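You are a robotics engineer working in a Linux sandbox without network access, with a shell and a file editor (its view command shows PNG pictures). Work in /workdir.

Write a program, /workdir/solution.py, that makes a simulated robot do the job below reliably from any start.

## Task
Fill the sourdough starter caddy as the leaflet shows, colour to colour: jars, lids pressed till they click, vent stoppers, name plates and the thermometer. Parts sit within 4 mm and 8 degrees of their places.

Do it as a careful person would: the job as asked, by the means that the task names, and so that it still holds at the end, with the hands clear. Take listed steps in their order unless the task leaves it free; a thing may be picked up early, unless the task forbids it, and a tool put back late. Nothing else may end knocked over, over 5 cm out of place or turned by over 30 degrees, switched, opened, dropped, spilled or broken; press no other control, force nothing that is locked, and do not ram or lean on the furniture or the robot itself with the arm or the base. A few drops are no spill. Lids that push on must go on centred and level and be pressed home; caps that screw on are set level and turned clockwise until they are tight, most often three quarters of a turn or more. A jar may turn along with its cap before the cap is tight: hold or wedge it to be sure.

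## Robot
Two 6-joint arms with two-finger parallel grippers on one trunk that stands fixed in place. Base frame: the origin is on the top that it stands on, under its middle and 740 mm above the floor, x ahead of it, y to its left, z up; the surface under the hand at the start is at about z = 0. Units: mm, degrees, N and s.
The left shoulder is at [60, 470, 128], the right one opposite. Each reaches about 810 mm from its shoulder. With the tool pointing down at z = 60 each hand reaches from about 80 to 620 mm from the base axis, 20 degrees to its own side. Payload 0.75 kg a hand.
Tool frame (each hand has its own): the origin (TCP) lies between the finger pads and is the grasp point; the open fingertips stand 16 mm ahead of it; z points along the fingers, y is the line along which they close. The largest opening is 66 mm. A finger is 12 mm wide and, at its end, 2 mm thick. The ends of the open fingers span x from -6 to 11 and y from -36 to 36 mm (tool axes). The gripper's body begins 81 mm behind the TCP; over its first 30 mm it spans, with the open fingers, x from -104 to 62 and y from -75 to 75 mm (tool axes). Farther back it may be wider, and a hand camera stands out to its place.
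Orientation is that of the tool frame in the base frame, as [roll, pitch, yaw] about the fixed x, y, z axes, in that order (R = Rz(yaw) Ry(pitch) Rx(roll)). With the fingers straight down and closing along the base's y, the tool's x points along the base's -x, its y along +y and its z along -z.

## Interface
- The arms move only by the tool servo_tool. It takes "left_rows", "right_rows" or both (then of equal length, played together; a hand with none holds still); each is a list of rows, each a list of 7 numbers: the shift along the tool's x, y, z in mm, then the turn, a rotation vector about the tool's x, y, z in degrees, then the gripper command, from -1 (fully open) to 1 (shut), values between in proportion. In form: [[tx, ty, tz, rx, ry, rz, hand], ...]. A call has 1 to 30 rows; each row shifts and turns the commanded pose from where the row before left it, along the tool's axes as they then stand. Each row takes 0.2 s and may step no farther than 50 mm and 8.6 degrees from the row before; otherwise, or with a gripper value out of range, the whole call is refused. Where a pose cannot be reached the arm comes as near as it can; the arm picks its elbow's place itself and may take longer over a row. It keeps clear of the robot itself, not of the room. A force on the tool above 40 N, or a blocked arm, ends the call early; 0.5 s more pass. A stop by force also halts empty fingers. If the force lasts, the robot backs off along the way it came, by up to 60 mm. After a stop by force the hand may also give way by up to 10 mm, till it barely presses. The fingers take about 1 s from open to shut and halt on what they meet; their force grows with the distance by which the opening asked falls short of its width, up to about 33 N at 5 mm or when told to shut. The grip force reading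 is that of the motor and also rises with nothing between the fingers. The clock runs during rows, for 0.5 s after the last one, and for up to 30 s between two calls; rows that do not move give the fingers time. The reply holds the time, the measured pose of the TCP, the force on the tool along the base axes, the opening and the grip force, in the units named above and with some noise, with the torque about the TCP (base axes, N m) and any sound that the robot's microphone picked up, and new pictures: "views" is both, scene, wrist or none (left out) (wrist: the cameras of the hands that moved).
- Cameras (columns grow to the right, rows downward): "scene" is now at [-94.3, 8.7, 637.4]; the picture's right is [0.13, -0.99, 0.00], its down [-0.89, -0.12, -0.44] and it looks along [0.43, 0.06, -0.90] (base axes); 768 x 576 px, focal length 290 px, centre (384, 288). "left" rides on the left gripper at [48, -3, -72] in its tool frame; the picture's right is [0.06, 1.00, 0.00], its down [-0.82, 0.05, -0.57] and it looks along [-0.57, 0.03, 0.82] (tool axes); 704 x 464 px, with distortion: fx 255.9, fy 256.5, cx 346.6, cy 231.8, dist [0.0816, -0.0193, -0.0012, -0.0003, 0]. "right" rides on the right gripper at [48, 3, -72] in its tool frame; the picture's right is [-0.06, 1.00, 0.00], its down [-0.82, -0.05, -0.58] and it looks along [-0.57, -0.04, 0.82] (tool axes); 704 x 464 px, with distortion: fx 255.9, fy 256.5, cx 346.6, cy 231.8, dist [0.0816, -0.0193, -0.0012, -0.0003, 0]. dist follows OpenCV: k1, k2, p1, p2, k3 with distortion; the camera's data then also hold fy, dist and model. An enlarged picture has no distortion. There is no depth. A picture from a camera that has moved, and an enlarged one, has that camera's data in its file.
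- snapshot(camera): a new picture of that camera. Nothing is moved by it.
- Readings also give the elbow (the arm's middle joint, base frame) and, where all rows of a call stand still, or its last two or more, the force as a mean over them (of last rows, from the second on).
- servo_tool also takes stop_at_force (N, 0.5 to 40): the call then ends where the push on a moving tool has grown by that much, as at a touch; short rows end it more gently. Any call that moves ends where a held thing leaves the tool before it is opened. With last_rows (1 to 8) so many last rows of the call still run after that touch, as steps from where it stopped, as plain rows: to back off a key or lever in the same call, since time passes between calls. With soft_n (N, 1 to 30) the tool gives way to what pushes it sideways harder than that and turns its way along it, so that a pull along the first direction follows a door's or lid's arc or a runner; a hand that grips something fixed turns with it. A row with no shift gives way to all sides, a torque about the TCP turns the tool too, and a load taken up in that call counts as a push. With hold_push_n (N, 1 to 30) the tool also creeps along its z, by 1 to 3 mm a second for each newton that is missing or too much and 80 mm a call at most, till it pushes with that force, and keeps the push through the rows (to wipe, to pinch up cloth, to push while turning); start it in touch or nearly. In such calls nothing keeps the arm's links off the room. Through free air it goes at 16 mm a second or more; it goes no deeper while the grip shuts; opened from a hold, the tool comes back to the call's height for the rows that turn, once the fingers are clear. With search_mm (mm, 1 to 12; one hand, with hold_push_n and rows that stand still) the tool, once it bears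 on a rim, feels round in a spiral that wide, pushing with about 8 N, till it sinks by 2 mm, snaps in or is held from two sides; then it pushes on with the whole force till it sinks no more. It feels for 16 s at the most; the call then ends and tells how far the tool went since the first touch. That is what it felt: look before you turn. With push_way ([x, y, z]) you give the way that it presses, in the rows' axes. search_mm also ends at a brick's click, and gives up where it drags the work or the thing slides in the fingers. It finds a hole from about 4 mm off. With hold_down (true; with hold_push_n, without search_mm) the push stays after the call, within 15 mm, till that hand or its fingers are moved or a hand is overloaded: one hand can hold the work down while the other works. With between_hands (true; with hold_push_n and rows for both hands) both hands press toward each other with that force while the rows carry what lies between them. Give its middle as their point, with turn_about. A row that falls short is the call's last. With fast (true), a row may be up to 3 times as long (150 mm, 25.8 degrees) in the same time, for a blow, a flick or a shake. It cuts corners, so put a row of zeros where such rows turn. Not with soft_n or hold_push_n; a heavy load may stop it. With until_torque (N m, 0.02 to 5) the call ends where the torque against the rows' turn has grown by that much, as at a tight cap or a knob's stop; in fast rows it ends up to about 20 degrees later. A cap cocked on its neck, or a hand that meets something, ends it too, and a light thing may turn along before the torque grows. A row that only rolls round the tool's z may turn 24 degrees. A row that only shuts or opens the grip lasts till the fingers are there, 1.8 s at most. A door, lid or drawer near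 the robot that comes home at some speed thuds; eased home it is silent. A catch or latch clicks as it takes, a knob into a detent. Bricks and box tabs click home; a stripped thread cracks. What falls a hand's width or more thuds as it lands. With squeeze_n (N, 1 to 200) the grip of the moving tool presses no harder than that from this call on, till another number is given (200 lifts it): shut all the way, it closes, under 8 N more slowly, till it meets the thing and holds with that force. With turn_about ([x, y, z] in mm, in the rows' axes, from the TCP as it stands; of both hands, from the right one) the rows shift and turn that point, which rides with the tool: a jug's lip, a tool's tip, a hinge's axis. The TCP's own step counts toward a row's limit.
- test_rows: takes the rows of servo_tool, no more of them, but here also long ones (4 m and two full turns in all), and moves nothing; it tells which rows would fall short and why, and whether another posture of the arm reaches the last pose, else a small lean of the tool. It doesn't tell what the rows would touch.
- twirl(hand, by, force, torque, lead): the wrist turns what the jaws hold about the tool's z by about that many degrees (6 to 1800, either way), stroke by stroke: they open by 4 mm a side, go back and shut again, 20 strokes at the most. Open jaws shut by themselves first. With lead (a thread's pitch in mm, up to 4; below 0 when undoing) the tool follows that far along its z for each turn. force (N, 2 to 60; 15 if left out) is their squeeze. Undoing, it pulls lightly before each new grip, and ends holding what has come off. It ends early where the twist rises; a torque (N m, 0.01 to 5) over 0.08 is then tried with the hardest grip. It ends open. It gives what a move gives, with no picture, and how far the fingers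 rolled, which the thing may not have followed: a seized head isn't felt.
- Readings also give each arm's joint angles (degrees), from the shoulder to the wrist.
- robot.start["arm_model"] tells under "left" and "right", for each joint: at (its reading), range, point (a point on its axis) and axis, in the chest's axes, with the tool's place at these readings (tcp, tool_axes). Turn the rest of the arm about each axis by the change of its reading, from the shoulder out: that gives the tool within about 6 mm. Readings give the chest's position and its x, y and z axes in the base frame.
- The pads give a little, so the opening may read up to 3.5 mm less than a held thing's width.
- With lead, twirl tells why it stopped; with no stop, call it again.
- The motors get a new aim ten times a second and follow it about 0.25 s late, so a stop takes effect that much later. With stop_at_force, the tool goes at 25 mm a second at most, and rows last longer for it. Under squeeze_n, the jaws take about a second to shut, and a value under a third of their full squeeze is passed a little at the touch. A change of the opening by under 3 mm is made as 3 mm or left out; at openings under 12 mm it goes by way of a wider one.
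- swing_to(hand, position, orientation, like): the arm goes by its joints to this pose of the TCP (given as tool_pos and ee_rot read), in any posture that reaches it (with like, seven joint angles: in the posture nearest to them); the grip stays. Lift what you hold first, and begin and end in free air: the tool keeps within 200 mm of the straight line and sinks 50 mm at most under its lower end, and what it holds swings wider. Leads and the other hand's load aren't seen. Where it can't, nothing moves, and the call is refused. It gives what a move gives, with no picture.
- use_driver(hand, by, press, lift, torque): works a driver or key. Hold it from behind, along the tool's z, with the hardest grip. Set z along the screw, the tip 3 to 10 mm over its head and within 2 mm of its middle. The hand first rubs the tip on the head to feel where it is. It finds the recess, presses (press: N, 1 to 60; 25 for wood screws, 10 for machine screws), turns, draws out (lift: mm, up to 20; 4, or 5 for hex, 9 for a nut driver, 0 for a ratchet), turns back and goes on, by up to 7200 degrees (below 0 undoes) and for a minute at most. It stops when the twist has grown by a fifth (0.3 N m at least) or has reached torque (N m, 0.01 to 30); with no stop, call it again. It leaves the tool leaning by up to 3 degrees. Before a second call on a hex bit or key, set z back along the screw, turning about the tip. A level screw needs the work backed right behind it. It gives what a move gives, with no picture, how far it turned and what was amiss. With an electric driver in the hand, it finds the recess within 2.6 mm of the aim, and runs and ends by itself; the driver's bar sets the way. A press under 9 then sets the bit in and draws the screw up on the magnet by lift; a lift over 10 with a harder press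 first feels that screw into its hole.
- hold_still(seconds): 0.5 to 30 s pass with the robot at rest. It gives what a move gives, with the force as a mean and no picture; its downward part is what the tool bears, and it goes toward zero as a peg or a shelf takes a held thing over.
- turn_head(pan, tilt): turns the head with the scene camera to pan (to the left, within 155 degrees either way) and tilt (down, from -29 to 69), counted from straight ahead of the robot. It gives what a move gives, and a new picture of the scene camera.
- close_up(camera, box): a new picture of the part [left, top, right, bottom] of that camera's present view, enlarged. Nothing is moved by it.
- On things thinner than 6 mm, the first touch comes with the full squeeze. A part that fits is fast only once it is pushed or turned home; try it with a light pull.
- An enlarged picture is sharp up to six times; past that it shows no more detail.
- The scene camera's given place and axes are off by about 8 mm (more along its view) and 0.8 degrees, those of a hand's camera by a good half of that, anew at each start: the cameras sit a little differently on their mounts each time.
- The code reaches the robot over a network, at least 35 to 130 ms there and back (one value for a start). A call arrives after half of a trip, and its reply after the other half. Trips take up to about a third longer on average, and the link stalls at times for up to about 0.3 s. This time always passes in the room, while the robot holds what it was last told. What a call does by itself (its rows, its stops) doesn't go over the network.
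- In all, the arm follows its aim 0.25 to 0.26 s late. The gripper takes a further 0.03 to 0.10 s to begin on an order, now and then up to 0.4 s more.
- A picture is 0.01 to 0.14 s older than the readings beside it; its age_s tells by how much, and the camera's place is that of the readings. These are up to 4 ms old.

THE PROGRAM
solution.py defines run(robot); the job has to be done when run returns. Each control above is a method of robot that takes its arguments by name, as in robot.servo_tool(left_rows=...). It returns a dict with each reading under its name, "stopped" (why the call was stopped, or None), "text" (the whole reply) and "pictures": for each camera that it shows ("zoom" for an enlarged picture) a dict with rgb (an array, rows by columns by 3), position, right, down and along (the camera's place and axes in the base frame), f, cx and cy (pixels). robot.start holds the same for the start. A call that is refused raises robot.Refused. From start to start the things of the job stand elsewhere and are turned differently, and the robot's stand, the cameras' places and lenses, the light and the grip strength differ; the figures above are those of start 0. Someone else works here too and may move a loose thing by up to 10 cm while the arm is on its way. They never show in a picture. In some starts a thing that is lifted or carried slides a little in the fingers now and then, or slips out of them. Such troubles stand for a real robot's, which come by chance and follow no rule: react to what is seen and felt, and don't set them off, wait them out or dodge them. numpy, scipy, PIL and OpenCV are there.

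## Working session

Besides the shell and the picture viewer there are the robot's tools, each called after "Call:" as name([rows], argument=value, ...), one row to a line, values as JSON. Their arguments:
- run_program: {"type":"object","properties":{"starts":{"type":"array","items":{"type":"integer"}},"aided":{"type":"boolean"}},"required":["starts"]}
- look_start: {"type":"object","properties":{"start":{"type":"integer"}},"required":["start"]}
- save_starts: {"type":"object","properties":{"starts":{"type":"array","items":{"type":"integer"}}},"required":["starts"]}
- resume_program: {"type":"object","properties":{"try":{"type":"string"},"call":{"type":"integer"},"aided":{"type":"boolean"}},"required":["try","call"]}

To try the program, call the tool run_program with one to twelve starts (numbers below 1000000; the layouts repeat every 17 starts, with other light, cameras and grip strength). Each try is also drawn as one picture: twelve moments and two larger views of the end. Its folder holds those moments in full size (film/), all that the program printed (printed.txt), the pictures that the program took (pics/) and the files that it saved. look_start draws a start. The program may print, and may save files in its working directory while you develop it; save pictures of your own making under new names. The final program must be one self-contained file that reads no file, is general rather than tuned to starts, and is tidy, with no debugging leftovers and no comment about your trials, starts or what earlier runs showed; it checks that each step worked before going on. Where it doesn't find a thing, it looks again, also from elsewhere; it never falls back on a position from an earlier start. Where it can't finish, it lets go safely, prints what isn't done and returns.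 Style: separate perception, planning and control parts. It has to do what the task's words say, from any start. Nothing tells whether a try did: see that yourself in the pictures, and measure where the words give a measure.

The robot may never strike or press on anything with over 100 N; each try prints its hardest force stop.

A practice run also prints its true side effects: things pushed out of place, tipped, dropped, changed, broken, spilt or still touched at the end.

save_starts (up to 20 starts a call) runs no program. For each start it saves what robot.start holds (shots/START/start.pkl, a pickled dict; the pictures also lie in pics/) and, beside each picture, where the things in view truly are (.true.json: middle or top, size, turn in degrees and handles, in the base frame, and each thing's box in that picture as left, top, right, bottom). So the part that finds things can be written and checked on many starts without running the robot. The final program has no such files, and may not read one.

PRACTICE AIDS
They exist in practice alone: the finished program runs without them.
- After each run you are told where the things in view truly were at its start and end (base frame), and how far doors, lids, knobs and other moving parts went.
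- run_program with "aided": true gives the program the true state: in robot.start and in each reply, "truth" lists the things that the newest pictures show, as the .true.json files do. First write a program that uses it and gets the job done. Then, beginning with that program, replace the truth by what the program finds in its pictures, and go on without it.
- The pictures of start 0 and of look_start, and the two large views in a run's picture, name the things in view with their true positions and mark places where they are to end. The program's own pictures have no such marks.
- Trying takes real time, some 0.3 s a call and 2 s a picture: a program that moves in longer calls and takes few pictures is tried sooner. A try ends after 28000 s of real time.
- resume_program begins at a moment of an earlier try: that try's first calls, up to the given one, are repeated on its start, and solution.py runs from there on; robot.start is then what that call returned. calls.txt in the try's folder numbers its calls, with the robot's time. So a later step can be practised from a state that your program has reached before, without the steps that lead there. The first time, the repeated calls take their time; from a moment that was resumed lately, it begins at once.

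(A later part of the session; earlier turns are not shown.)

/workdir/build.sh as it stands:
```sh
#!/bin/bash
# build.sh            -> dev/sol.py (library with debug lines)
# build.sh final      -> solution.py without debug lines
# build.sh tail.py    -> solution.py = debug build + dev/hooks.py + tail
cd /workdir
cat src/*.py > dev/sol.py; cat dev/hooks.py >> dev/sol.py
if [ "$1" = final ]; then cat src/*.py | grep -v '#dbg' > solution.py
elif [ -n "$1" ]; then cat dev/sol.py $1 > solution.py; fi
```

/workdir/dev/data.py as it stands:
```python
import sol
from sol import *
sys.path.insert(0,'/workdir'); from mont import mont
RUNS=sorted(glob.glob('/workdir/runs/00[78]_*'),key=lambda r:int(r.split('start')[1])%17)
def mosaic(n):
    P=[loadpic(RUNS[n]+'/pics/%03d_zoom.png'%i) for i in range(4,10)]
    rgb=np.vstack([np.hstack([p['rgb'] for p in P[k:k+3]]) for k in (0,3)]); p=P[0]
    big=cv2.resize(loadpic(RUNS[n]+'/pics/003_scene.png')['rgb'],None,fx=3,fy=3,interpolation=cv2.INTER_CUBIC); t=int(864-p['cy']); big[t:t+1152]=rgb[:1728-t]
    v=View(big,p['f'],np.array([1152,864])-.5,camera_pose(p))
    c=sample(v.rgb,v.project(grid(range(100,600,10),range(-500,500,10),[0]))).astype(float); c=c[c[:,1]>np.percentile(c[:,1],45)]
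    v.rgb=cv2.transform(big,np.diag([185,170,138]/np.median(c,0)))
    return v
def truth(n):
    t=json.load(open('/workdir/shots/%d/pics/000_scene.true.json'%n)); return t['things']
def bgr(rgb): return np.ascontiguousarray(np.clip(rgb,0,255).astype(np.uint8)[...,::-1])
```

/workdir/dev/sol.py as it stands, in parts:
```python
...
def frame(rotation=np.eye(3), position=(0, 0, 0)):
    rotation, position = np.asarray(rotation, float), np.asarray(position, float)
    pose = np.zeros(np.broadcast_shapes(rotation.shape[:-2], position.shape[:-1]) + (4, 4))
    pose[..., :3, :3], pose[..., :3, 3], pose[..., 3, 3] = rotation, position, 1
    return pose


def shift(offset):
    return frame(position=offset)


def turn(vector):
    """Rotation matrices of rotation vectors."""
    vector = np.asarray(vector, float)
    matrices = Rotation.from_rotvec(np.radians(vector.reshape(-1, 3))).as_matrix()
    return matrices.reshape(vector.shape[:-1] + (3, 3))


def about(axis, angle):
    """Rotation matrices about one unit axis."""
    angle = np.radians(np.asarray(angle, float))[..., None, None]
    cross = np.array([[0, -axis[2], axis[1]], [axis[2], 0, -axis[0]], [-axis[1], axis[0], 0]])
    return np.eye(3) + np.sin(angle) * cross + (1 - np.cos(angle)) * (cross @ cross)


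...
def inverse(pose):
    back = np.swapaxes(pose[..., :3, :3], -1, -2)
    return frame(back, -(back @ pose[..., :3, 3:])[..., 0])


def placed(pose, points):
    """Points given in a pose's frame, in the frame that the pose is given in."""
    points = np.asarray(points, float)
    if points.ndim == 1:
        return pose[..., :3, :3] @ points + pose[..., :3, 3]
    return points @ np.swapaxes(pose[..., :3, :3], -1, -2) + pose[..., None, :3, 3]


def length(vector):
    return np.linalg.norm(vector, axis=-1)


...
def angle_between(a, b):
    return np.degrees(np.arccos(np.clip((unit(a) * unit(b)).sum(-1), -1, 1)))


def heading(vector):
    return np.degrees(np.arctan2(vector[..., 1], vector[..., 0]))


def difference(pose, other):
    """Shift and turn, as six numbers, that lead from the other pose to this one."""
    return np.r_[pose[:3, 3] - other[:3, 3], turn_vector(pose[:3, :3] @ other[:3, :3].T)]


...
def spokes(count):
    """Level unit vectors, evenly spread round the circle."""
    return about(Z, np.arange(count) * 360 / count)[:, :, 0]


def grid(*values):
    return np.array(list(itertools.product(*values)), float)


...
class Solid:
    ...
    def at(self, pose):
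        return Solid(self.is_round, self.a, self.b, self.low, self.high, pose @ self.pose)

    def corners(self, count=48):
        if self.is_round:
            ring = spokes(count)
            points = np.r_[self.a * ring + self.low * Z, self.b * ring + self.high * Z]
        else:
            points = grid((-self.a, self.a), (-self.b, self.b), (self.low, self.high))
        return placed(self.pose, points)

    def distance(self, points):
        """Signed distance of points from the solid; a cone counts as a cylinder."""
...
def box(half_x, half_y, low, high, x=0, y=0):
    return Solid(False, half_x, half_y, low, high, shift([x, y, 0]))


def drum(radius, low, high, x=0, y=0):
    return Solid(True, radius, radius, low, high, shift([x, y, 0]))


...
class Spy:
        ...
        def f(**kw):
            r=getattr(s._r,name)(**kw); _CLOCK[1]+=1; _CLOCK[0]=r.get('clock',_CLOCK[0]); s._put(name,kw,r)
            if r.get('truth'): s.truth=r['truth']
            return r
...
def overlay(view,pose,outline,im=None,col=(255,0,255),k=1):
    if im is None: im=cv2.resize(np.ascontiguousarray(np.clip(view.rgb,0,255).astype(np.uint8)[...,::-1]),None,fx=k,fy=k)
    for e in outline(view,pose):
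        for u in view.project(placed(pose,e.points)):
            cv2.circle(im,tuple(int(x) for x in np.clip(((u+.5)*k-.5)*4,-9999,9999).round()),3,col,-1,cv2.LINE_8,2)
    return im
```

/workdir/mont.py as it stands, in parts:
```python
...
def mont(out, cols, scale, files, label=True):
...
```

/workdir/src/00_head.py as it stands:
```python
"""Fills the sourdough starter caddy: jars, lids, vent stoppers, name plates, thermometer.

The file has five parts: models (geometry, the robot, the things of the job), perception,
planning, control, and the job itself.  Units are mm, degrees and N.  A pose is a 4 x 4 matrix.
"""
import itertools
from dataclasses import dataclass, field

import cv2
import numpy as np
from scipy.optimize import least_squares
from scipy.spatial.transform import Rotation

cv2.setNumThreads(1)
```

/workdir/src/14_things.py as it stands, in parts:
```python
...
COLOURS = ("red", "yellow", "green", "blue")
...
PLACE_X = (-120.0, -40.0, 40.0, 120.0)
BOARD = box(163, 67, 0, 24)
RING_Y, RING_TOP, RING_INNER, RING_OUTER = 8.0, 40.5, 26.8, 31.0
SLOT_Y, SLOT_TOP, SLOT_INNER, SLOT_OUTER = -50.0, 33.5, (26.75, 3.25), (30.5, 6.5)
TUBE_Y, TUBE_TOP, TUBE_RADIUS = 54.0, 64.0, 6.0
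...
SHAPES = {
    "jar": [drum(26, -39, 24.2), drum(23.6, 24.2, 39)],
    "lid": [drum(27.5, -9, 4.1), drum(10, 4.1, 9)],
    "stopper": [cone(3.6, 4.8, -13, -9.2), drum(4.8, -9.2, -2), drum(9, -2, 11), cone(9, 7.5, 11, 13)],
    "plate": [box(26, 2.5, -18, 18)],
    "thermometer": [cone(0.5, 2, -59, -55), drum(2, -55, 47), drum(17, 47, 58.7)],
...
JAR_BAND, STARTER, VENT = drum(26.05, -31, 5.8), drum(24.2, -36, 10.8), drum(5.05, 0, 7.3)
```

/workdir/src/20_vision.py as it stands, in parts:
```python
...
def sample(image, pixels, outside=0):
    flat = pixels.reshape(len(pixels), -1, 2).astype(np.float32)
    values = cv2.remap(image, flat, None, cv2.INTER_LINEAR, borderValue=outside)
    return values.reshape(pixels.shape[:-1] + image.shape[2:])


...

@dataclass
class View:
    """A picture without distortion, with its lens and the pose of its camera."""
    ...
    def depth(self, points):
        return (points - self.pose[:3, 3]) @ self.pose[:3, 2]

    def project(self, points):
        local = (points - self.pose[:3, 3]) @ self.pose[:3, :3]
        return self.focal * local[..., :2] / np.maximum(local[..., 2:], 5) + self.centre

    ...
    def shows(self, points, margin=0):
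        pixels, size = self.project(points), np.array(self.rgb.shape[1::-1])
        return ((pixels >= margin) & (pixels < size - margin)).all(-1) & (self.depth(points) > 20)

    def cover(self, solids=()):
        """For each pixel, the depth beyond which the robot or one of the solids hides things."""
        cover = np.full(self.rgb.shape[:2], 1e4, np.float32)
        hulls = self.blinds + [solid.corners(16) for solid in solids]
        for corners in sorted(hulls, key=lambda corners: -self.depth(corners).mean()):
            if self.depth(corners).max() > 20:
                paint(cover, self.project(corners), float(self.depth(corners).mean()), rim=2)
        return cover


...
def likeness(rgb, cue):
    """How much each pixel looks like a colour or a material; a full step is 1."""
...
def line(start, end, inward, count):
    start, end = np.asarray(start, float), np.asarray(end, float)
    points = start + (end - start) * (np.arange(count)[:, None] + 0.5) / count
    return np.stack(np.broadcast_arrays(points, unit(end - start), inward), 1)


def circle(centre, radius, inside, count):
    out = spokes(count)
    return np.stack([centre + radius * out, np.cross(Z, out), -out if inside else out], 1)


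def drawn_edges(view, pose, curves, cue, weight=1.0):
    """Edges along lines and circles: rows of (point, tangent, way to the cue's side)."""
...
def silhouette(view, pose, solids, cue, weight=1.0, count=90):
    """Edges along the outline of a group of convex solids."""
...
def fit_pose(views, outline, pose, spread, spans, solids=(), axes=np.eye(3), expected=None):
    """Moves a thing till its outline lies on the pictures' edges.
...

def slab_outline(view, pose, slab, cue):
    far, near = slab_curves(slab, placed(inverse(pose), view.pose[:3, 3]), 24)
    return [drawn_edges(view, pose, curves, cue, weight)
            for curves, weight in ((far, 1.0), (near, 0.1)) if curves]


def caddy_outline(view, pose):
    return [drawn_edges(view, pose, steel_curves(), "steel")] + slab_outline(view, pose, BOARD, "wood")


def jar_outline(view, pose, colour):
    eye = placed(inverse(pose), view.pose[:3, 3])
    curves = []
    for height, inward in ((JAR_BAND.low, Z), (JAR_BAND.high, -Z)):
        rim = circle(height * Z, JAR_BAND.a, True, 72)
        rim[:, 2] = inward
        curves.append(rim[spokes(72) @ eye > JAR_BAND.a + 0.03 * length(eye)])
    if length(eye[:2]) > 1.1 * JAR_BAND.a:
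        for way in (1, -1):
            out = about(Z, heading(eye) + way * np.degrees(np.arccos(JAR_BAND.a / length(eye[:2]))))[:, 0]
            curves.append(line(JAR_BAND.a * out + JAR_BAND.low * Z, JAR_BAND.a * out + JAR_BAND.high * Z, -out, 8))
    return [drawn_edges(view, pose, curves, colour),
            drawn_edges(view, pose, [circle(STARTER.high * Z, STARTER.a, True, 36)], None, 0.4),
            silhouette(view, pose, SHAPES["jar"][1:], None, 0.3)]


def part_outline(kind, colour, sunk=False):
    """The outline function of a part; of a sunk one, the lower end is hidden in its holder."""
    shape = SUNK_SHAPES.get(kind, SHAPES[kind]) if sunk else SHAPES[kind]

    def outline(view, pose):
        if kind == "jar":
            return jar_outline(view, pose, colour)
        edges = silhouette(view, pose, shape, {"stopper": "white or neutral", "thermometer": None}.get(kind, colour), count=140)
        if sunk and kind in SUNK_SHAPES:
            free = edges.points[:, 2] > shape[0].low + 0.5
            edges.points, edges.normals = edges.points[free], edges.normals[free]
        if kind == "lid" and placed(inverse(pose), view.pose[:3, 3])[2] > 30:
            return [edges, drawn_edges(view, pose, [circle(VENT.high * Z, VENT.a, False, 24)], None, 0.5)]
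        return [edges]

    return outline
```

View /workdir/v/a.png

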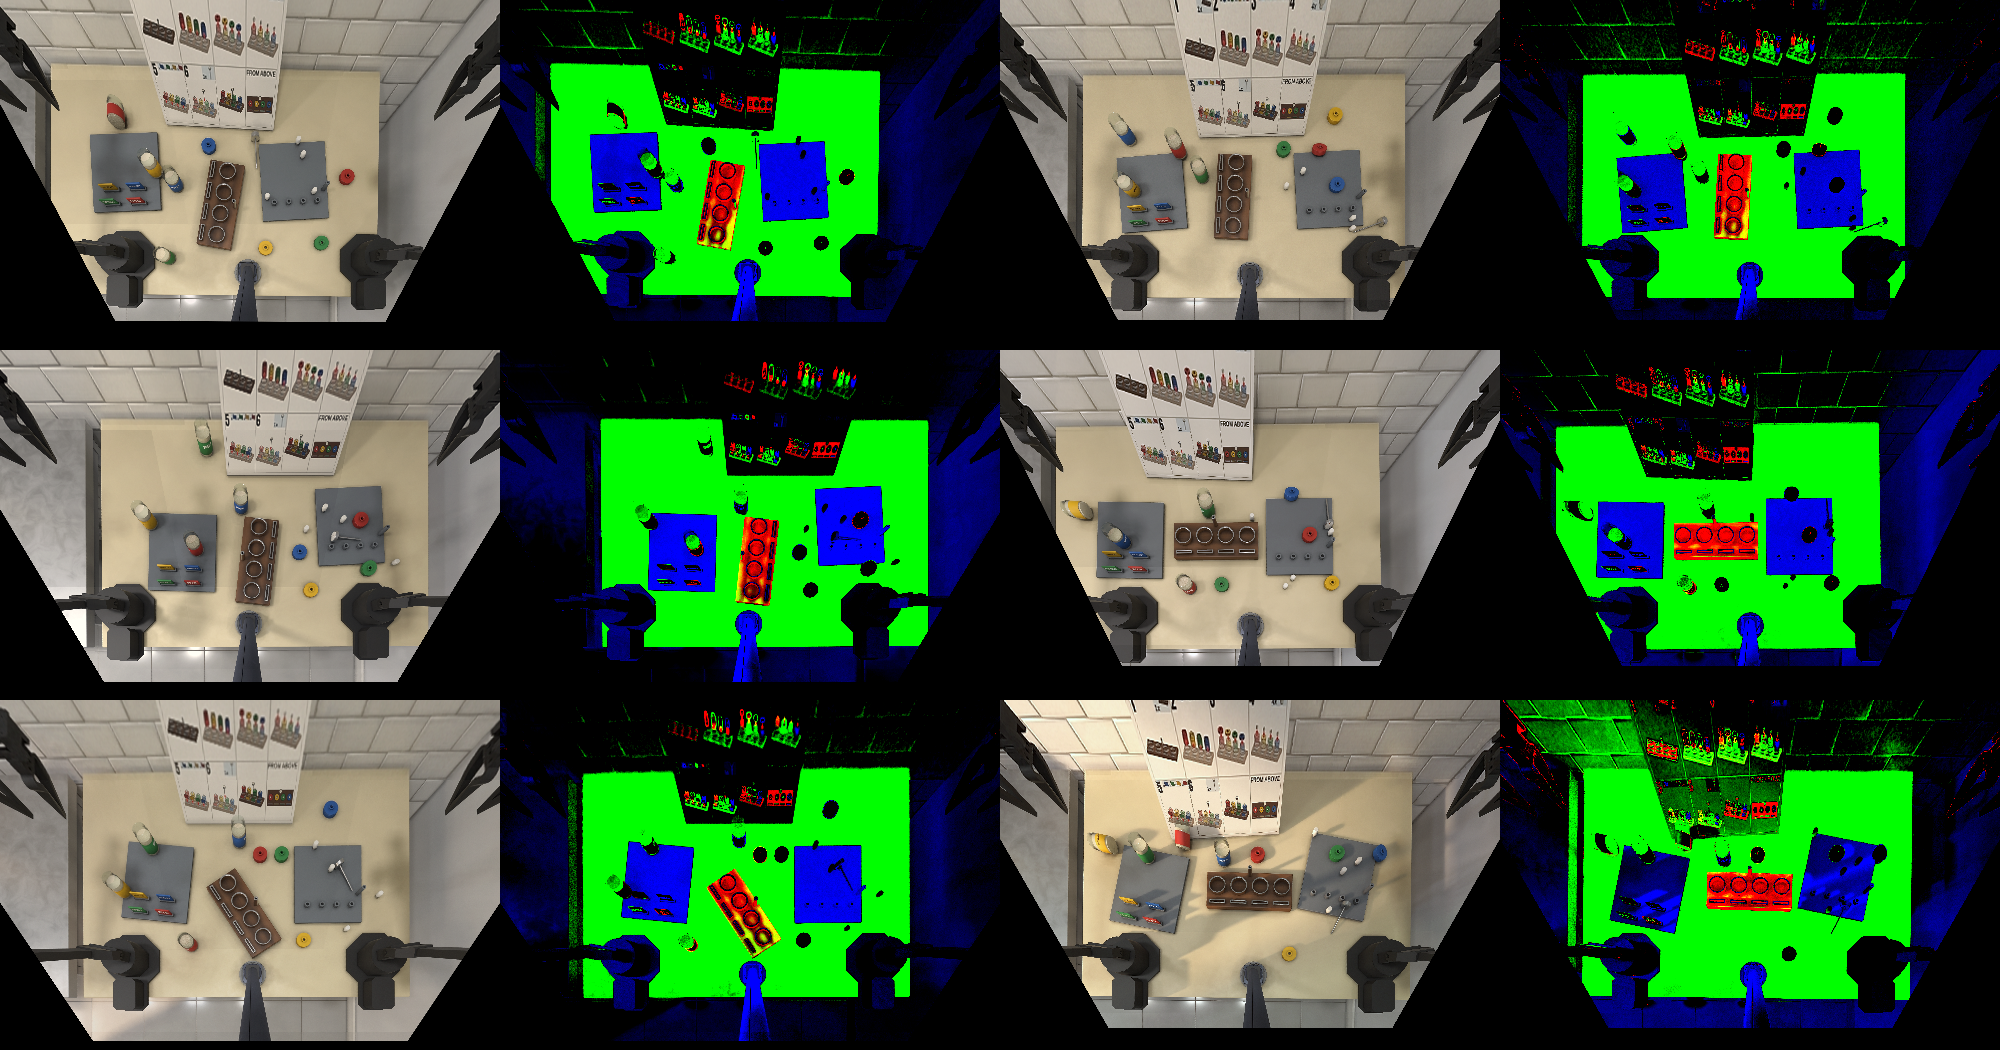

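View /workdir/v/b.png

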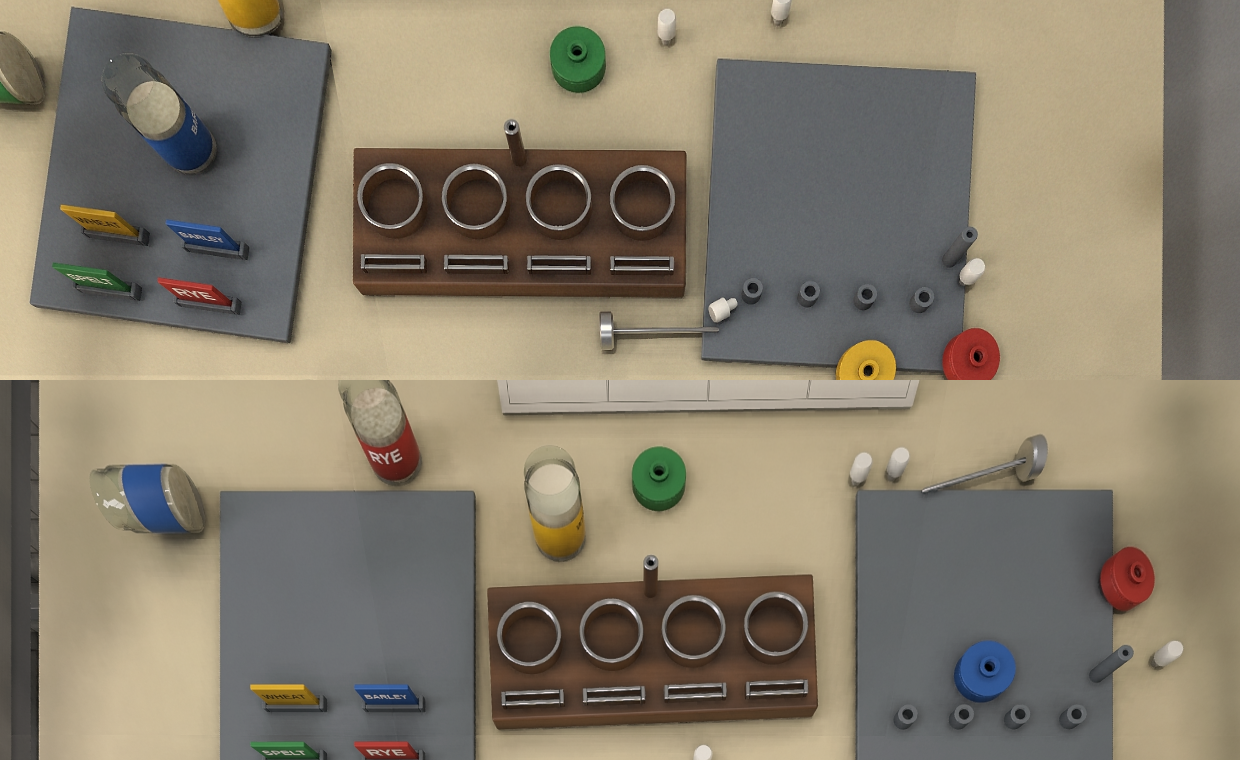

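```bash
cd /workdir && cat >> src/14_things.py <<'E'
def orientations(tilt, count, sweep=360):
    return list(about(Z, np.arange(count) * sweep / count) @ about(X, tilt))


RESTING = {
    "jar": orientations(0, 1) + orientations(90, 20) + orientations(50, 12) + orientations(180, 1),
    "lid": orientations(0, 1) + orientations(20, 6) + orientations(90, 16) + orientations(180, 1),
    "stopper": orientations(0, 1) + orientations(85, 16) + orientations(180, 1),
    "plate": orientations(0, 18, 180) + orientations(90, 12, 180),
    "thermometer": orientations(82, 90),
}
SEAT = {"jar": (RING_Y, 63), "lid": (RING_Y, 100), "stopper": (RING_Y, 111),
        "plate": (SLOT_Y, 42), "thermometer": (TUBE_Y, 83)}

# The two parts boards; x points away from the end with the holders.
MAT = box(150, 130, 0, 10)
PLATE_HOLDERS = [box(7, 32, 10, 19, x, y) for x in (-125, -70) for y in (-50, 50)]
SOCKETS = [drum(10, 10, 21, -85, y) for y in (-85, -28, 28, 85)] + [drum(8, 10, 52, -40, -115)]

# The leaflet's frame lies in the middle of its foot; its face looks along -x.
LEAFLET = box(2, 200, 0, 270, 2)


@dataclass(eq=False)
class Part:
    kind: str
    colour: str = None
    pose: np.ndarray = None     # None while it is not known where the part is
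    place: int = None           # its place in the caddy, once it sits there

    def __str__(self):
        return f"{self.colour} {self.kind}" if self.colour else self.kind

    def solids(self):
        return [] if self.pose is None else [solid.at(self.pose) for solid in SHAPES[self.kind]]


class Bench:
    """What is known of the table and of everything on it."""

    def __init__(self):
        self.table = self.caddy = self.leaflet = self.colour_order = None
        self.mats = []
        self.parts = [Part(kind, colour) for kind in ("jar", "lid", "plate") for colour in COLOURS]
        self.parts += [Part("stopper") for _ in COLOURS] + [Part("thermometer")]

    def slabs(self):
        return [MAT.at(mat) for mat in self.mats] + [BOARD.at(self.caddy)]

    def fittings(self):
        """Holders, sockets, rings, slots and tubes."""
        steel = [drum(TUBE_RADIUS, 0, TUBE_TOP, 0, TUBE_Y)]
        for x in PLACE_X:
            steel += [drum(RING_OUTER, 0, RING_TOP, x, RING_Y), box(*SLOT_OUTER, 0, SLOT_TOP, x, SLOT_Y)]
        groups = zip([self.caddy] + self.mats, (steel, PLATE_HOLDERS, SOCKETS))
        return [solid.at(pose) for pose, solids in groups for solid in solids]

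    def others(self, part=None):
        return [solid for other in self.parts if other is not part for solid in other.solids()]

    def floor(self, points):
        """The height of the table, mat or caddy under points."""
        points = np.asarray(points) * [1, 1, 0] + Z
        return np.max([slab.high * (slab.distance(points) < 0) for slab in self.slabs()], 0)

    def seat(self, kind, place):
        x = 0 if kind == "thermometer" else PLACE_X[place]
        return self.caddy @ shift([x, *SEAT[kind]])


E
python3 - <<'E'
p='src/20_vision.py'; s=open(p).read()
s=s.replace('''    def cover(self''','''    def scale(self, point):
        """Pixels to the mm."""
        return self.focal / max(self.depth(point), 20)

    def around(self, point, radius):
        """The piece of the view that shows the surroundings of a point."""
        size = np.array(self.rgb.shape[1::-1])
        middle, half = self.project(point).clip(0, size), 1.3 * radius * self.scale(point)
        (left, top), (right, bottom) = np.clip([middle - half, middle + half], 0, size).astype(int)
        return replace(self, rgb=self.rgb[top:bottom, left:right].copy(), centre=self.centre - (left, top))

    def shrunk(self, factor):
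        rgb = cv2.resize(self.rgb, None, fx=1 / factor, fy=1 / factor, interpolation=cv2.INTER_AREA)
        return replace(self, rgb=rgb, focal=self.focal / factor, centre=(self.centre + 0.5) / factor - 0.5)

    def cover(self''')
s=s.replace('''@dataclass
class Fit:''','''def seek(view, outline, poses, offsets, blur, solids=()):
    """Gives each pose the offset at which its outline is seen best; the best poses come first."""
    cover, maps, ranked = view.cover(solids), {}, []
    for pose in poses:
        score, total = 0, 1e-6
        for edges in outline(view, pose):
            if edges.cue not in maps:
                layers = [likeness(view.rgb, cue) for cue in edges.cue.split(" or ")] if edges.cue else cv2.split(view.rgb / np.float32(40))
                maps[edges.cue] = [cv2.GaussianBlur(layer, (0, 0), blur) for layer in layers]
            stride = len(edges.points) // 40 + 1
            points, normals = placed(pose, edges.points[::stride]) + offsets[:, None], edges.normals[::stride]
            if len(normals):
                pixels = view.project(points)
                steps = [sample(layer, pixels + 1.3 * blur * normals) - sample(layer, pixels - 1.3 * blur * normals)
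                         for layer in maps[edges.cue]]
                steps = np.max(steps if edges.cue else np.abs(steps), 0).clip(0, 0.7)
                hidden = (sample(cover, pixels) < view.depth(points)) | ~view.shows(points, 2 * blur + 1)
                score = score + stride * edges.weight * np.where(hidden, 0.15, steps).sum(1)
                total += stride * edges.weight * len(normals)
        ranked.append((np.max(score) / total, shift(offsets[np.argmax(score)]) @ pose))
    return [pose for _, pose in sorted(ranked, key=lambda entry: -entry[0])]


@dataclass
class Fit:''')
a=s.index("def jar_outline"); b=s.index("def part_outline")
s=s[:a]+'''def mat_outline(view, pose):
    return slab_outline(view, pose, MAT, "mat")


def leaflet_outline(view, pose):
    left, up = LEAFLET.b * Y, 0.35 * LEAFLET.high * Z
    curves = [line(left, -left, Z, 40), line(left, left + up, -Y, 12), line(-left, up - left, Y, 12)]
    return [drawn_edges(view, pose, curves, "neutral")]


def jar_outline(view, pose, colour):
    eye = placed(inverse(pose), view.pose[:3, 3])
    curves = []
    for height, inward in ((JAR_BAND.low, Z), (JAR_BAND.high, -Z)):
        rim = circle(height * Z, JAR_BAND.a, True, 72)
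        rim[:, 2] = inward
        curves.append(rim[spokes(72) @ eye > JAR_BAND.a + 0.03 * length(eye)])
    if length(eye[:2]) > 1.1 * JAR_BAND.a:
        for way in (1, -1):
            out = about(Z, heading(eye) + way * np.degrees(np.arccos(JAR_BAND.a / length(eye[:2]))))[:, 0]
            curves.append(line(JAR_BAND.a * out + JAR_BAND.low * Z, JAR_BAND.a * out + JAR_BAND.high * Z, -out, 8))
    outline = [drawn_edges(view, pose, curves, colour), silhouette(view, pose, SHAPES["jar"], None, 0.4)]
    if eye[2] > 0.3 * length(eye):
        outline.append(drawn_edges(view, pose, [circle(STARTER.high * Z, STARTER.a, True, 36)], None, 0.4))
    return outline


'''+s[b:]
open(p,'w').write(s)
p='src/00_head.py'; s=open(p).read(); s=s.replace("dataclass, field","dataclass, field, replace"); open(p,'w').write(s)
E
cat >> src/30_find.py <<'E'

def from_above(view, height):
    """Spots 4 mm apart on a level square round the robot's work, and their colours."""
    steps = np.arange(-900, 901, 4.0)
    spots = np.stack(np.broadcast_arrays(300 + steps, steps[:, None], height), -1)
    return spots, sample(view.rgb, view.project(spots))


def find_table(view):
    spots, rgb = from_above(view, 0)
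    seen = likeness(rgb, "table") > 0.95
    xs, ys = spots[0, seen.sum(0) > 100, 0], spots[seen.sum(1) > 60, 0, 1]
    return box(np.ptp(xs) / 2, np.ptp(ys) / 2, -30, 0, (xs[0] + xs[-1]) / 2, (ys[0] + ys[-1]) / 2)


def find_slabs(view, table, slab, cue, count):
    """Rough poses, up to half a turn, of the best places on the table for a flat box."""
    spots, rgb = from_above(view, slab.high)
    evidence = likeness(rgb, cue) * (table.distance(spots) < slab.high + 1)
    middle, size = (len(spots) // 2,) * 2, evidence.shape
    for _ in range(count):
        places = []
        for yaw in range(-90, 90, 3):
            turning = cv2.getRotationMatrix2D(middle, yaw, 1)
            _, score, _, pixel = cv2.minMaxLoc(cv2.blur(cv2.warpAffine(evidence, turning, size), (slab.a // 2, slab.b // 2)))
            column, row = np.round(cv2.invertAffineTransform(turning) @ (*pixel, 1)).astype(int).clip(0, len(spots) - 1)
            places.append((score, frame(about(Z, yaw), spots[row, column] * [1, 1, 0])))
        pose = max(places, key=lambda place: place[0])[1]
        evidence[slab.at(pose).distance(spots) < 10] = 0
        yield pose


def fit_slab(view, outline, poses, solids=()):
    view = view.around(poses[0][:3, 3], 260)
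    poses = seek(view, outline, poses, grid(range(-15, 16, 3), range(-15, 16, 3), [0]), 2, solids)
    fits = [fit_pose([view], outline, pose, [30, 30, 15, 2, 2, 10], (10, 6, 4, 3, 2, 2), solids) for pose in poses]
    return max(fits, key=lambda fit: fit.count)


def find_caddy(view, table):
    pose, = find_slabs(view, table, BOARD, "wood", 1)
    return fit_slab(view, caddy_outline, [pose, pose @ frame(about(Z, 180))])


def find_mats(view, table):
    """The parts boards, the left one first."""
    fits = [fit_slab(view, mat_outline, [pose]) for pose in find_slabs(view, table, MAT, "mat", 2)]
    return sorted(fits, key=lambda fit: -fit.pose[1, 3])


def levelling(view, fits):
    """The change of the camera's pose that puts flat things, fitted freely, on the table."""
    eye = view.pose[:3, 3]

    def change(values):
        return shift(eye + values[0] * Z) @ frame(turn([*values[1:], 0])) @ shift(-eye)

    def residuals(values):
        misses = [np.linalg.solve(np.linalg.cholesky(fit.covariance[2:5, 2:5]),
                                  difference(change(values) @ fit.pose, levelled(fit.pose))[2:5]) for fit in fits]
        return np.r_[np.concatenate(misses) / 2, values / [12, 1, 1]]

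    return change(least_squares(residuals, np.zeros(3), loss="soft_l1").x)


def levelled(pose):
    return frame(about(Z, heading(pose[:3, 0])), pose[:3, 3] * [1, 1, 0])


def find_leaflet(view, table):
    middle = table.pose[:3, 3] + 0.6 * table.a * X
    poses = [frame(about(Z, yaw) @ about(Y, LEAFLET_LEAN), middle) for yaw in range(-24, 25, 4)]
    poses = seek(view.shrunk(3), leaflet_outline, poses, grid(range(-160, 161, 10), range(-400, 401, 12), [0]), 2)
    fits = [fit_pose([view], leaflet_outline, pose, [20, 20, 0.1, 0.1, 10, 5], (12, 8, 4, 3)) for pose in poses[:2]]
    return max(fits, key=lambda fit: fit.count)

E
sed -i 's/^LEAFLET = .*/LEAFLET, LEAFLET_LEAN = box(2, 200, 0, 270, 2), 15/' src/14_things.py
./build.sh; cd dev; cat > s1.py <<'E'
from data import *
ims=[]
for n in range(17):
    v=mosaic(n); t0=time.time(); tb=find_table(v); c=find_caddy(v,tb); ms=find_mats(v,tb); L=levelling(v,[c]+ms); v.pose=L@v.pose; t1=time.time(); lf=find_leaflet(v,tb)
    T=truth(n); tc=T[0]; C=levelled(L@c.pose); W=frame(about(Z,tc['yaw']),np.r_[tc['centre'][:2],0])@inverse(C)
    print(n,'%.1f %.1f'%(t1-t0,time.time()-t1),tb.a,tb.b,tb.pose[:2,3],'sup',np.round([f.support for f in [c]+ms+[lf]],2).tolist(),'W',difference(W@C,C)[[0,1,5]],*[difference(L@f.pose,levelled(f.pose))[2:5] for f in [c]+ms],'lean %.0f'%angle_between(lf.pose[:3,2],Z),
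      [placed(inverse(W@levelled(L@ms[0].pose)),t['centre'])[:2].round().tolist() for t in T if 'plate' in t['name']][:2])
    if n in (0,10,16):
        w=v.shrunk(2); im=overlay(w,lf.pose,leaflet_outline)
        for m in ms: overlay(w,levelled(L@m.pose),mat_outline,im)
        b=Bench(); b.caddy=C; b.mats=[levelled(L@m.pose) for m in ms]
        for s in b.fittings()+[LEAFLET.at(lf.pose)]: cv2.polylines(im,[cv2.convexHull(w.project(s.corners()).round().astype(np.int32))],True,(0,255,0))
        ims.append(im[:560,80:1070])
mont('../v/a.png',2,1,ims)
E
python3 s1.py
```

```text
0 0.4 0.1 450.0 654.0 [374. 142.] sup [0.95, 0.99, 0.92, 0.84] W [-6.5 -5.2  0.8] [ 0.2  0.2 -0.5] [-8.9  0.3 -0.5] [-5.9  0.   0.2] lean 25 [[-137.0, -63.0], [-82.0, 37.0]]
1 0.4 0.1 450.0 648.0 [374.  36.] sup [0.94, 0.96, 0.95, 0.8] W [-10.9  -4.8  -0.4] [ 0.7  0.  -0.5] [-7.9  0.2 -0.4] [-7.8 -0.1 -0.3] lean 24 [[-135.0, -58.0], [-81.0, 42.0]]
2 0.4 0.1 444.0 642.0 [356.  26.] sup [0.95, 0.78, 0.83, 0.84] W [2.9 0.  0.1] [ 0.3 -0.6 -0.1] [ 5.3 -0.3  0.1] [-4.8 -0.5  0.1] lean 30 [[-119.0, -44.0], [-64.0, 56.0]]
3 0.4 0.1 446.0 648.0 [362. 120.] sup [0.98, 0.94, 0.89, 0.86] W [-4.  11.   0.4] [ 0.3  0.  -0.5] [-9.5 -0.4 -0.8] [-5.3 -0.2  0.2] lean 28 [[-133.0, -63.0], [-79.0, 36.0]]
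4 0.5 0.1 434.0 634.0 [354. -62.] sup [0.97, 0.8, 0.87, 0.84] W [-5.5 -3.2 -0.4] [-0.  0. -0.] [14.9 -0.2 -0.2] [17.1 -0.  -0.1] lean 31 [[-112.0, -41.0], [-58.0, 59.0]]
5 0.4 0.1 444.0 644.0 [360. 112.] sup [0.95, 0.8, 0.98, 0.83] W [-8.6 12.   0.6] [ 0.1 -0.3 -0.1] [ 5.8 -0.3 -0.3] [-4.7 -0.5  0.4] lean 23 [[-116.0, -45.0], [-60.0, 54.0]]
6 0.5 0.1 452.0 652.0 [368. -56.] sup [0.95, 0.91, 0.97, 0.84] W [-1.7 -6.2 -0.6] [ 0.6 -0.1 -0.4] [-5.1  0.2 -0.3] [-6.9 -0.2  0.1] lean 26 [[-132.0, -55.0], [-78.0, 46.0]]
7 0.5 0.1 434.0 632.0 [342. -92.] sup [0.95, 0.76, 0.64, 0.83] W [-1.5 -5.6  0. ] [0.3 0.2 0. ] [-0.2 -0.5 -0.9] [15.8  0.3  0.1] lean 19 [[-122.0, -52.0], [-67.0, 48.0]]
8 0.4 0.1 438.0 634.0 [314. -26.] sup [0.98, 0.91, 0.78, 0.84] W [-5.9  4.8 -0.3] [-0.1  0.  -0. ] [14.  0.  0.] [12.4  0.  -0.1] lean 30 [[-115.0, -42.0], [-60.0, 59.0]]
9 0.4 0.1 446.0 646.0 [314. 102.] sup [0.94, 0.82, 0.79, 0.87] W [-7.7 -9.6 -0.3] [ 1.4 -0.1  0. ] [-8.   0.2 -0.3] [-7.7  0.5 -0.2] lean 27 [[-134.0, -61.0], [-79.0, 39.0]]
10 0.5 0.1 434.0 622.0 [ 362. -106.] sup [0.94, 0.81, 0.85, 0.83] W [-15.4   2.2   0.6] [-0.4  0.1 -0. ] [21.  -0.4 -0.4] [28.3 -0.2  0.2] lean 26 [[-102.0, -36.0], [-46.0, 63.0]]
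11 0.5 0.1 444.0 646.0 [356. 130.] sup [0.97, 0.95, 0.75, 0.86] W [-2.1 -5.3 -0.3] [ 0.7 -0.2 -0.6] [-6.7  0.2 -0.4] [-3.9 -0.4  0. ] lean 4 [[-132.0, -56.0], [-77.0, 43.0]]
12 0.4 0.1 450.0 642.0 [366. 106.] sup [0.97, 0.84, 0.98, 0.81] W [-1.9  8.2 -0.4] [ 0.5 -0.2 -0.4] [-2.8  0.6 -0.1] [-3.6 -0.4  0.2] lean 19 [[-129.0, -52.0], [-74.0, 48.0]]
13 0.5 0.1 456.0 654.0 [ 380. -130.] sup [0.97, 0.72, 0.88, 0.84] W [-7.5  2.6 -0.5] [ 0.5  0.  -0.7] [-5.2  0.  -0. ] [-9.7  0.1 -0.9] lean 25 [[-132.0, -52.0], [-76.0, 47.0]]
14 0.4 0.1 452.0 652.0 [368.  16.] sup [0.96, 0.75, 0.92, 0.84] W [-4.6  2.4 -0.3] [ 0.6 -0.1 -0.4] [-10.   -0.3  -0.8] [-6.8 -0.2 -0.4] lean 28 [[-136.0, -60.0], [-81.0, 40.0]]
15 0.4 0.1 456.0 656.0 [320. -28.] sup [0.98, 0.79, 0.91, 0.87] W [-3.1  0.4 -0.2] [ 0.4  0.  -0.7] [-6.6  0.1 -0.3] [-7.2 -0.  -0.6] lean 29 [[-136.0, -55.0], [-82.0, 45.0]]
16 0.4 0.1 490.0 684.0 [402.  40.] sup [0.97, 0.6, 0.73, 0.81] W [-3.7 11.4  0.9] [ 0.5 -0.  -0.8] [-9.9 -0.4 -1. ] [-5.9  0.1  0.2] lean 28 [[-131.0, -62.0], [-76.0, 38.0]]
```

View /workdir/v/a.png

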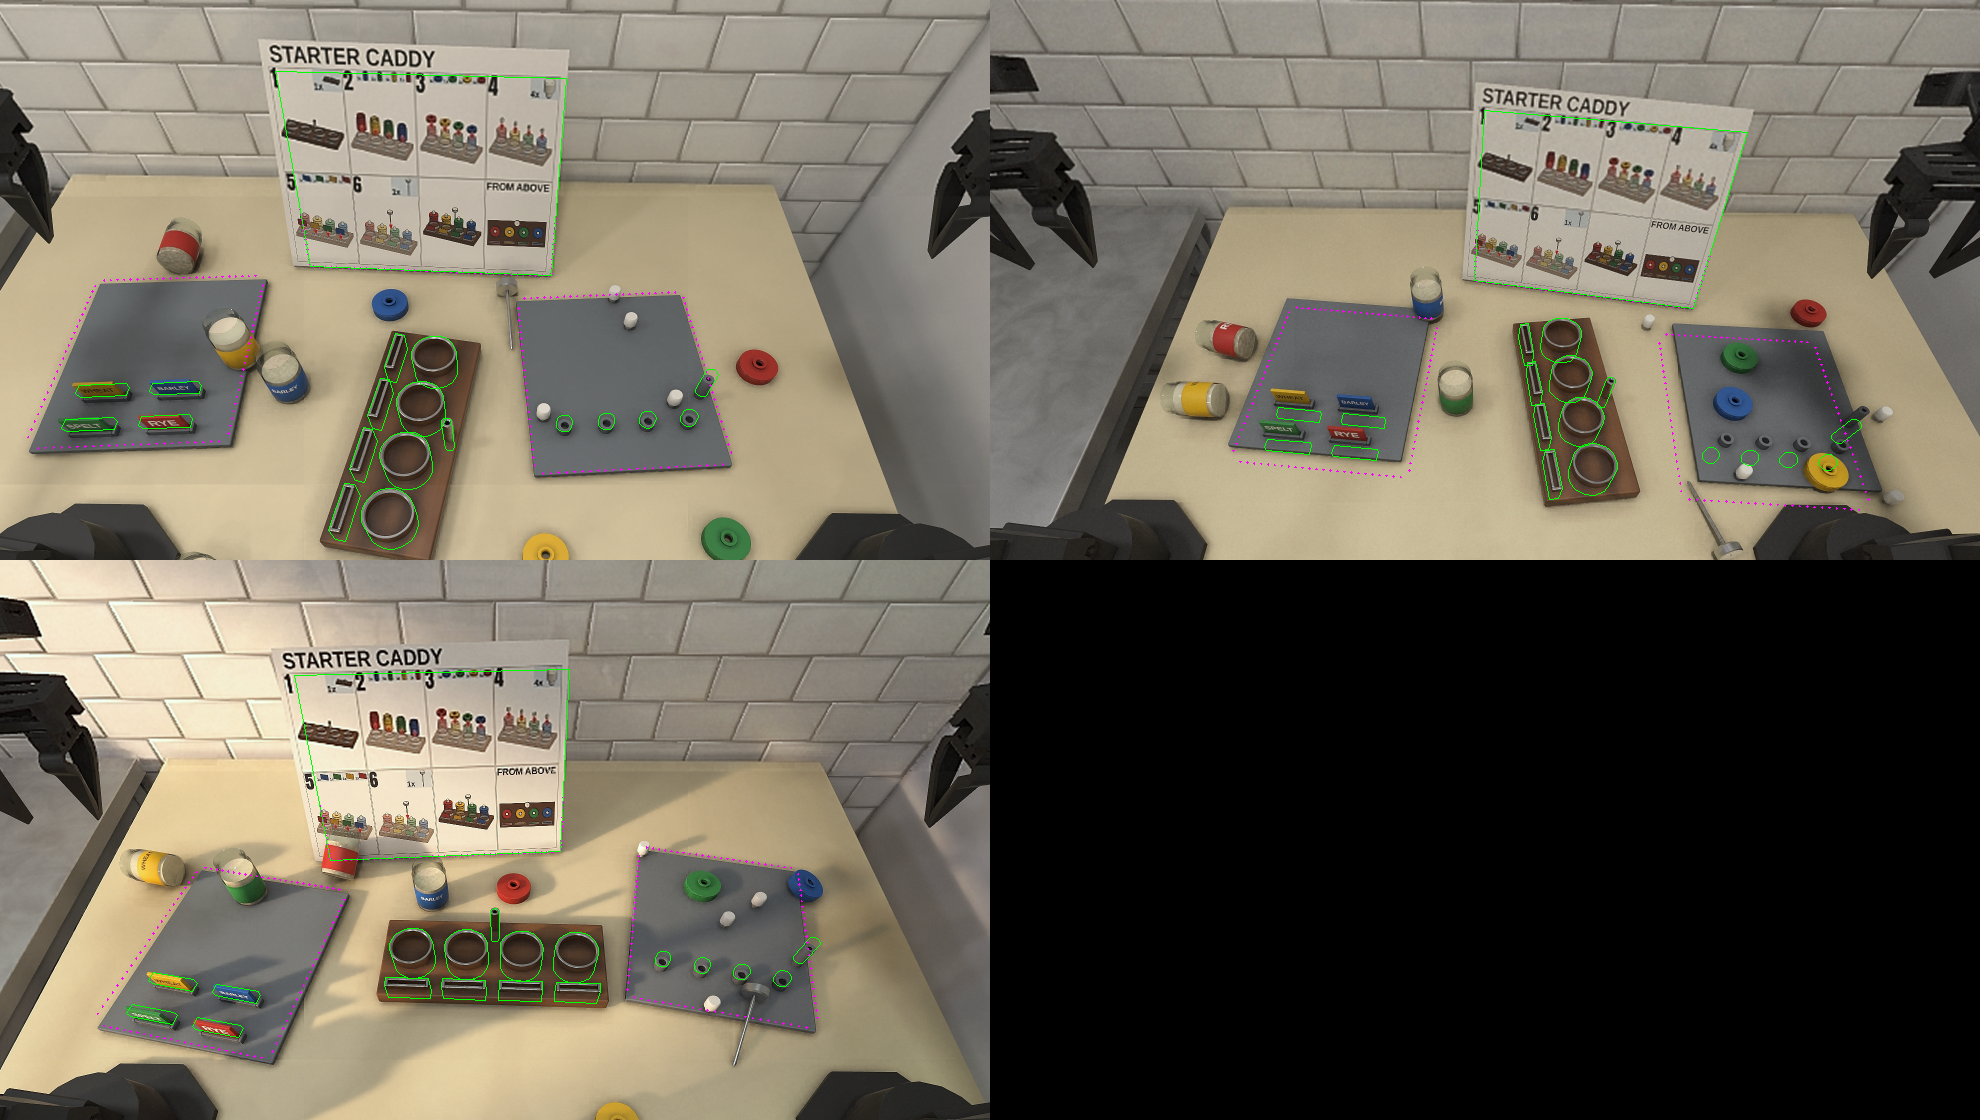

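```bash
cd /workdir && python3 - <<'E'
p='src/30_find.py'; s=open(p).read()
s=s.replace("def fit_slab(view, outline, poses, solids=()):","def fit_slab(view, outline, poses, spread, solids=()):")
s=s.replace("[30, 30, 15, 2, 2, 10], (10, 6, 4, 3, 2, 2), solids)","spread, (10, 6, 4, 3, 2, 2), solids)")
s=s.replace("[pose, pose @ frame(about(Z, 180))])","[pose, pose @ frame(about(Z, 180))], [30, 30, 0.1, 0.01, 0.01, 10])")
s=s.replace("fit_slab(view, mat_outline, [pose]) for","fit_slab(view, mat_outline, [pose], [40, 40, 40, 3, 3, 10]) for")
s=s.replace("[20, 20, 0.1, 0.1, 10, 5]","[20, 20, 0.1, 0.1, 0.1, 5]")
open(p,'w').write(s)
p='src/20_vision.py'; s=open(p).read()
s=s.replace("def slab_outline(view, pose, slab, cue):","def slab_outline(view, pose, slab, cue, foot_weight):").replace("(near, 0.1))","(near, foot_weight))").replace('BOARD, "wood")','BOARD, "wood", 0.1)').replace('MAT, "mat")','MAT, "neutral", 0.5)')
open(p,'w').write(s)
p='dev/s1.py'; s=open(p).read()
s=s.replace("c=find_caddy(v,tb); ms=find_mats(v,tb); L=levelling(v,[c]+ms); v.pose=L@v.pose;","ms=find_mats(v,tb); L=levelling(v,ms); v.pose=L@v.pose; tb=find_table(v); c=find_caddy(v,tb); c2=fit_pose([v],caddy_outline,c.pose,[40,40,40,3,3,10],(3,2,2)); c.pose=inverse(L)@c.pose; c2.pose=inverse(L)@c2.pose;").replace("[2:5] for f in [c]+ms","[2:5] for f in [c2]+ms")
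open(p,'w').write(s)
E
sed -i 's/^LEAFLET, .*/LEAFLET, LEAFLET_LEAN = box(2, 210, 0, 297, 2), 24/' src/14_things.py; ./build.sh; cd dev; python3 s1.py
```

```text
0 0.5 0.1 450.0 652.0 [370. 132.] sup [0.91, 0.95, 0.97, 0.81] W [-3.7 -3.5  0.8] [ 2.2 -0.  -0.1] [-1.1  0.1 -0.2] [0.6 0.1 0.2] lean 24 [[-127.0, -55.0], [-72.0, 45.0]]
1 0.4 0.1 452.0 652.0 [372.  36.] sup [0.91, 0.97, 0.93, 0.77] W [-8.  -3.8 -0.4] [ 3.2 -0.1 -0.1] [-0.4  0.  -0.1] [-0.1 -0.1  0. ] lean 24 [[-127.0, -53.0], [-73.0, 47.0]]
2 0.4 0.1 450.0 652.0 [362.  36.] sup [0.9, 0.92, 0.9, 0.81] W [ 1.4 -5.3  0. ] [ 3.3 -0.1 -0. ] [-0. -0.  0.] [ 0.2  0.1 -0. ] lean 24 [[-126.0, -52.0], [-72.0, 48.0]]
3 0.5 0.1 450.0 652.0 [366. 120.] sup [0.95, 0.99, 0.9, 0.81] W [-0.9 10.3  0.5] [ 2.5  0.1 -0.1] [-0.9  0.  -0.2] [1.  0.1 0.3] lean 24 [[-126.0, -55.0], [-71.0, 45.0]]
4 0.5 0.1 450.0 650.0 [370. -66.] sup [0.94, 0.87, 0.81, 0.81] W [-7.4 -3.3 -0.4] [ 3.1  0.1 -0. ] [ 0. -0. -0.] [ 2.2  0.4 -0.4] lean 24 [[-126.0, -53.0], [-72.0, 46.0]]
5 0.5 0.1 452.0 652.0 [376. 124.] sup [0.95, 0.91, 0.99, 0.81] W [-10.1   8.    0.6] [ 2.8 -0.  -0.1] [-1.2  0.1 -0.2] [ 0.6 -0.1  0.2] lean 24 [[-127.0, -55.0], [-71.0, 44.0]]
6 0.5 0.1 448.0 652.0 [364. -68.] sup [0.91, 0.93, 0.94, 0.81] W [ 0.3 -3.2 -0.6] [ 3.5 -0.4 -0. ] [ 0.5 -0.1  0.1] [-0.3 -0.  -0.1] lean 24 [[-127.0, -52.0], [-72.0, 49.0]]
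7 0.5 0.1 450.0 650.0 [ 366. -118.] sup [0.91, 0.9, 0.75, 0.81] W [-2.8 -1.3 -0. ] [ 3.6 -0.1  0.1] [0.3 0.1 0.3] [ 1.3  0.3 -0.1] lean 24 [[-124.0, -51.0], [-68.0, 49.0]]
8 0.4 0.1 450.0 650.0 [322. -26.] sup [0.94, 0.99, 0.84, 0.81] W [-6.5  4.8 -0.2] [2.9 0.  0.1] [ 0.3 -0.1  0. ] [-0.3 -0.  -0. ] lean 24 [[-127.0, -53.0], [-73.0, 47.0]]
9 0.5 0.1 450.0 656.0 [322.  96.] sup [0.74, 0.92, 0.94, 0.81] W [ -6.6 -10.6  -0.3] [ 8.1 -0.1  0.5] [ 0.7 -0.2 -0.3] [1.9 0.3 0.5] lean 24 [[-125.0, -58.0], [-71.0, 42.0]]
10 0.5 0.1 448.0 632.0 [388. -84.] sup [0.63, 0.94, 0.65, 0.8] W [-13.2 -17.3   0.8] [-17.5   1.7  -1. ] [-8.7  1.6 -0.8] [ 6.1  2.3 -1.7] lean 24 [[-137.0, -50.0], [-81.0, 48.0]]
11 0.5 0.1 446.0 650.0 [362. 142.] sup [0.94, 0.97, 0.88, 0.8] W [ 3.  -8.3 -0.3] [2.8 0.  0. ] [-0.6  0.  -0.2] [0.8 0.1 0.2] lean 24 [[-127.0, -54.0], [-71.0, 46.0]]
12 0.4 0.1 450.0 652.0 [366. 128.] sup [0.97, 0.94, 0.97, 0.81] W [ 0.2  4.7 -0.4] [ 1.8  0.1 -0.2] [ 0.1 -0.2 -0.2] [ 0.  -0.   0.2] lean 24 [[-126.0, -55.0], [-72.0, 46.0]]
13 0.4 0.1 454.0 652.0 [ 370. -124.] sup [0.94, 0.81, 0.9, 0.81] W [-2.8  3.2 -0.5] [ 2.5  0.  -0.2] [ 0.7 -0.1  0.2] [-0.9 -0.1 -0.3] lean 24 [[-126.0, -51.0], [-70.0, 49.0]]
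14 0.4 0.1 450.0 652.0 [366.  32.] sup [0.91, 0.83, 0.94, 0.81] W [ 0.   0.1 -0.3] [4.9 0.  0.2] [-0.5  0.  -0.1] [0.4 0.  0.1] lean 24 [[-128.0, -54.0], [-73.0, 46.0]]
15 0.4 0.1 452.0 652.0 [316. -24.] sup [0.94, 0.85, 0.89, 0.81] W [-0.2  1.5 -0.3] [ 3.3 -0.1 -0.3] [ 0.1 -0.1 -0.2] [-1.3 -0.5  0.1] lean 24 [[-129.0, -52.0], [-75.0, 49.0]]
16 0.4 0.1 490.0 680.0 [402.  48.] sup [0.96, 0.9, 0.92, 0.75] W [ 1.9 10.6  1. ] [ 2.6  0.1 -0.2] [ 0.5 -0.2 -0.2] [-0.1 -0.1  0.1] lean 24 [[-124.0, -53.0], [-68.0, 47.0]]
```

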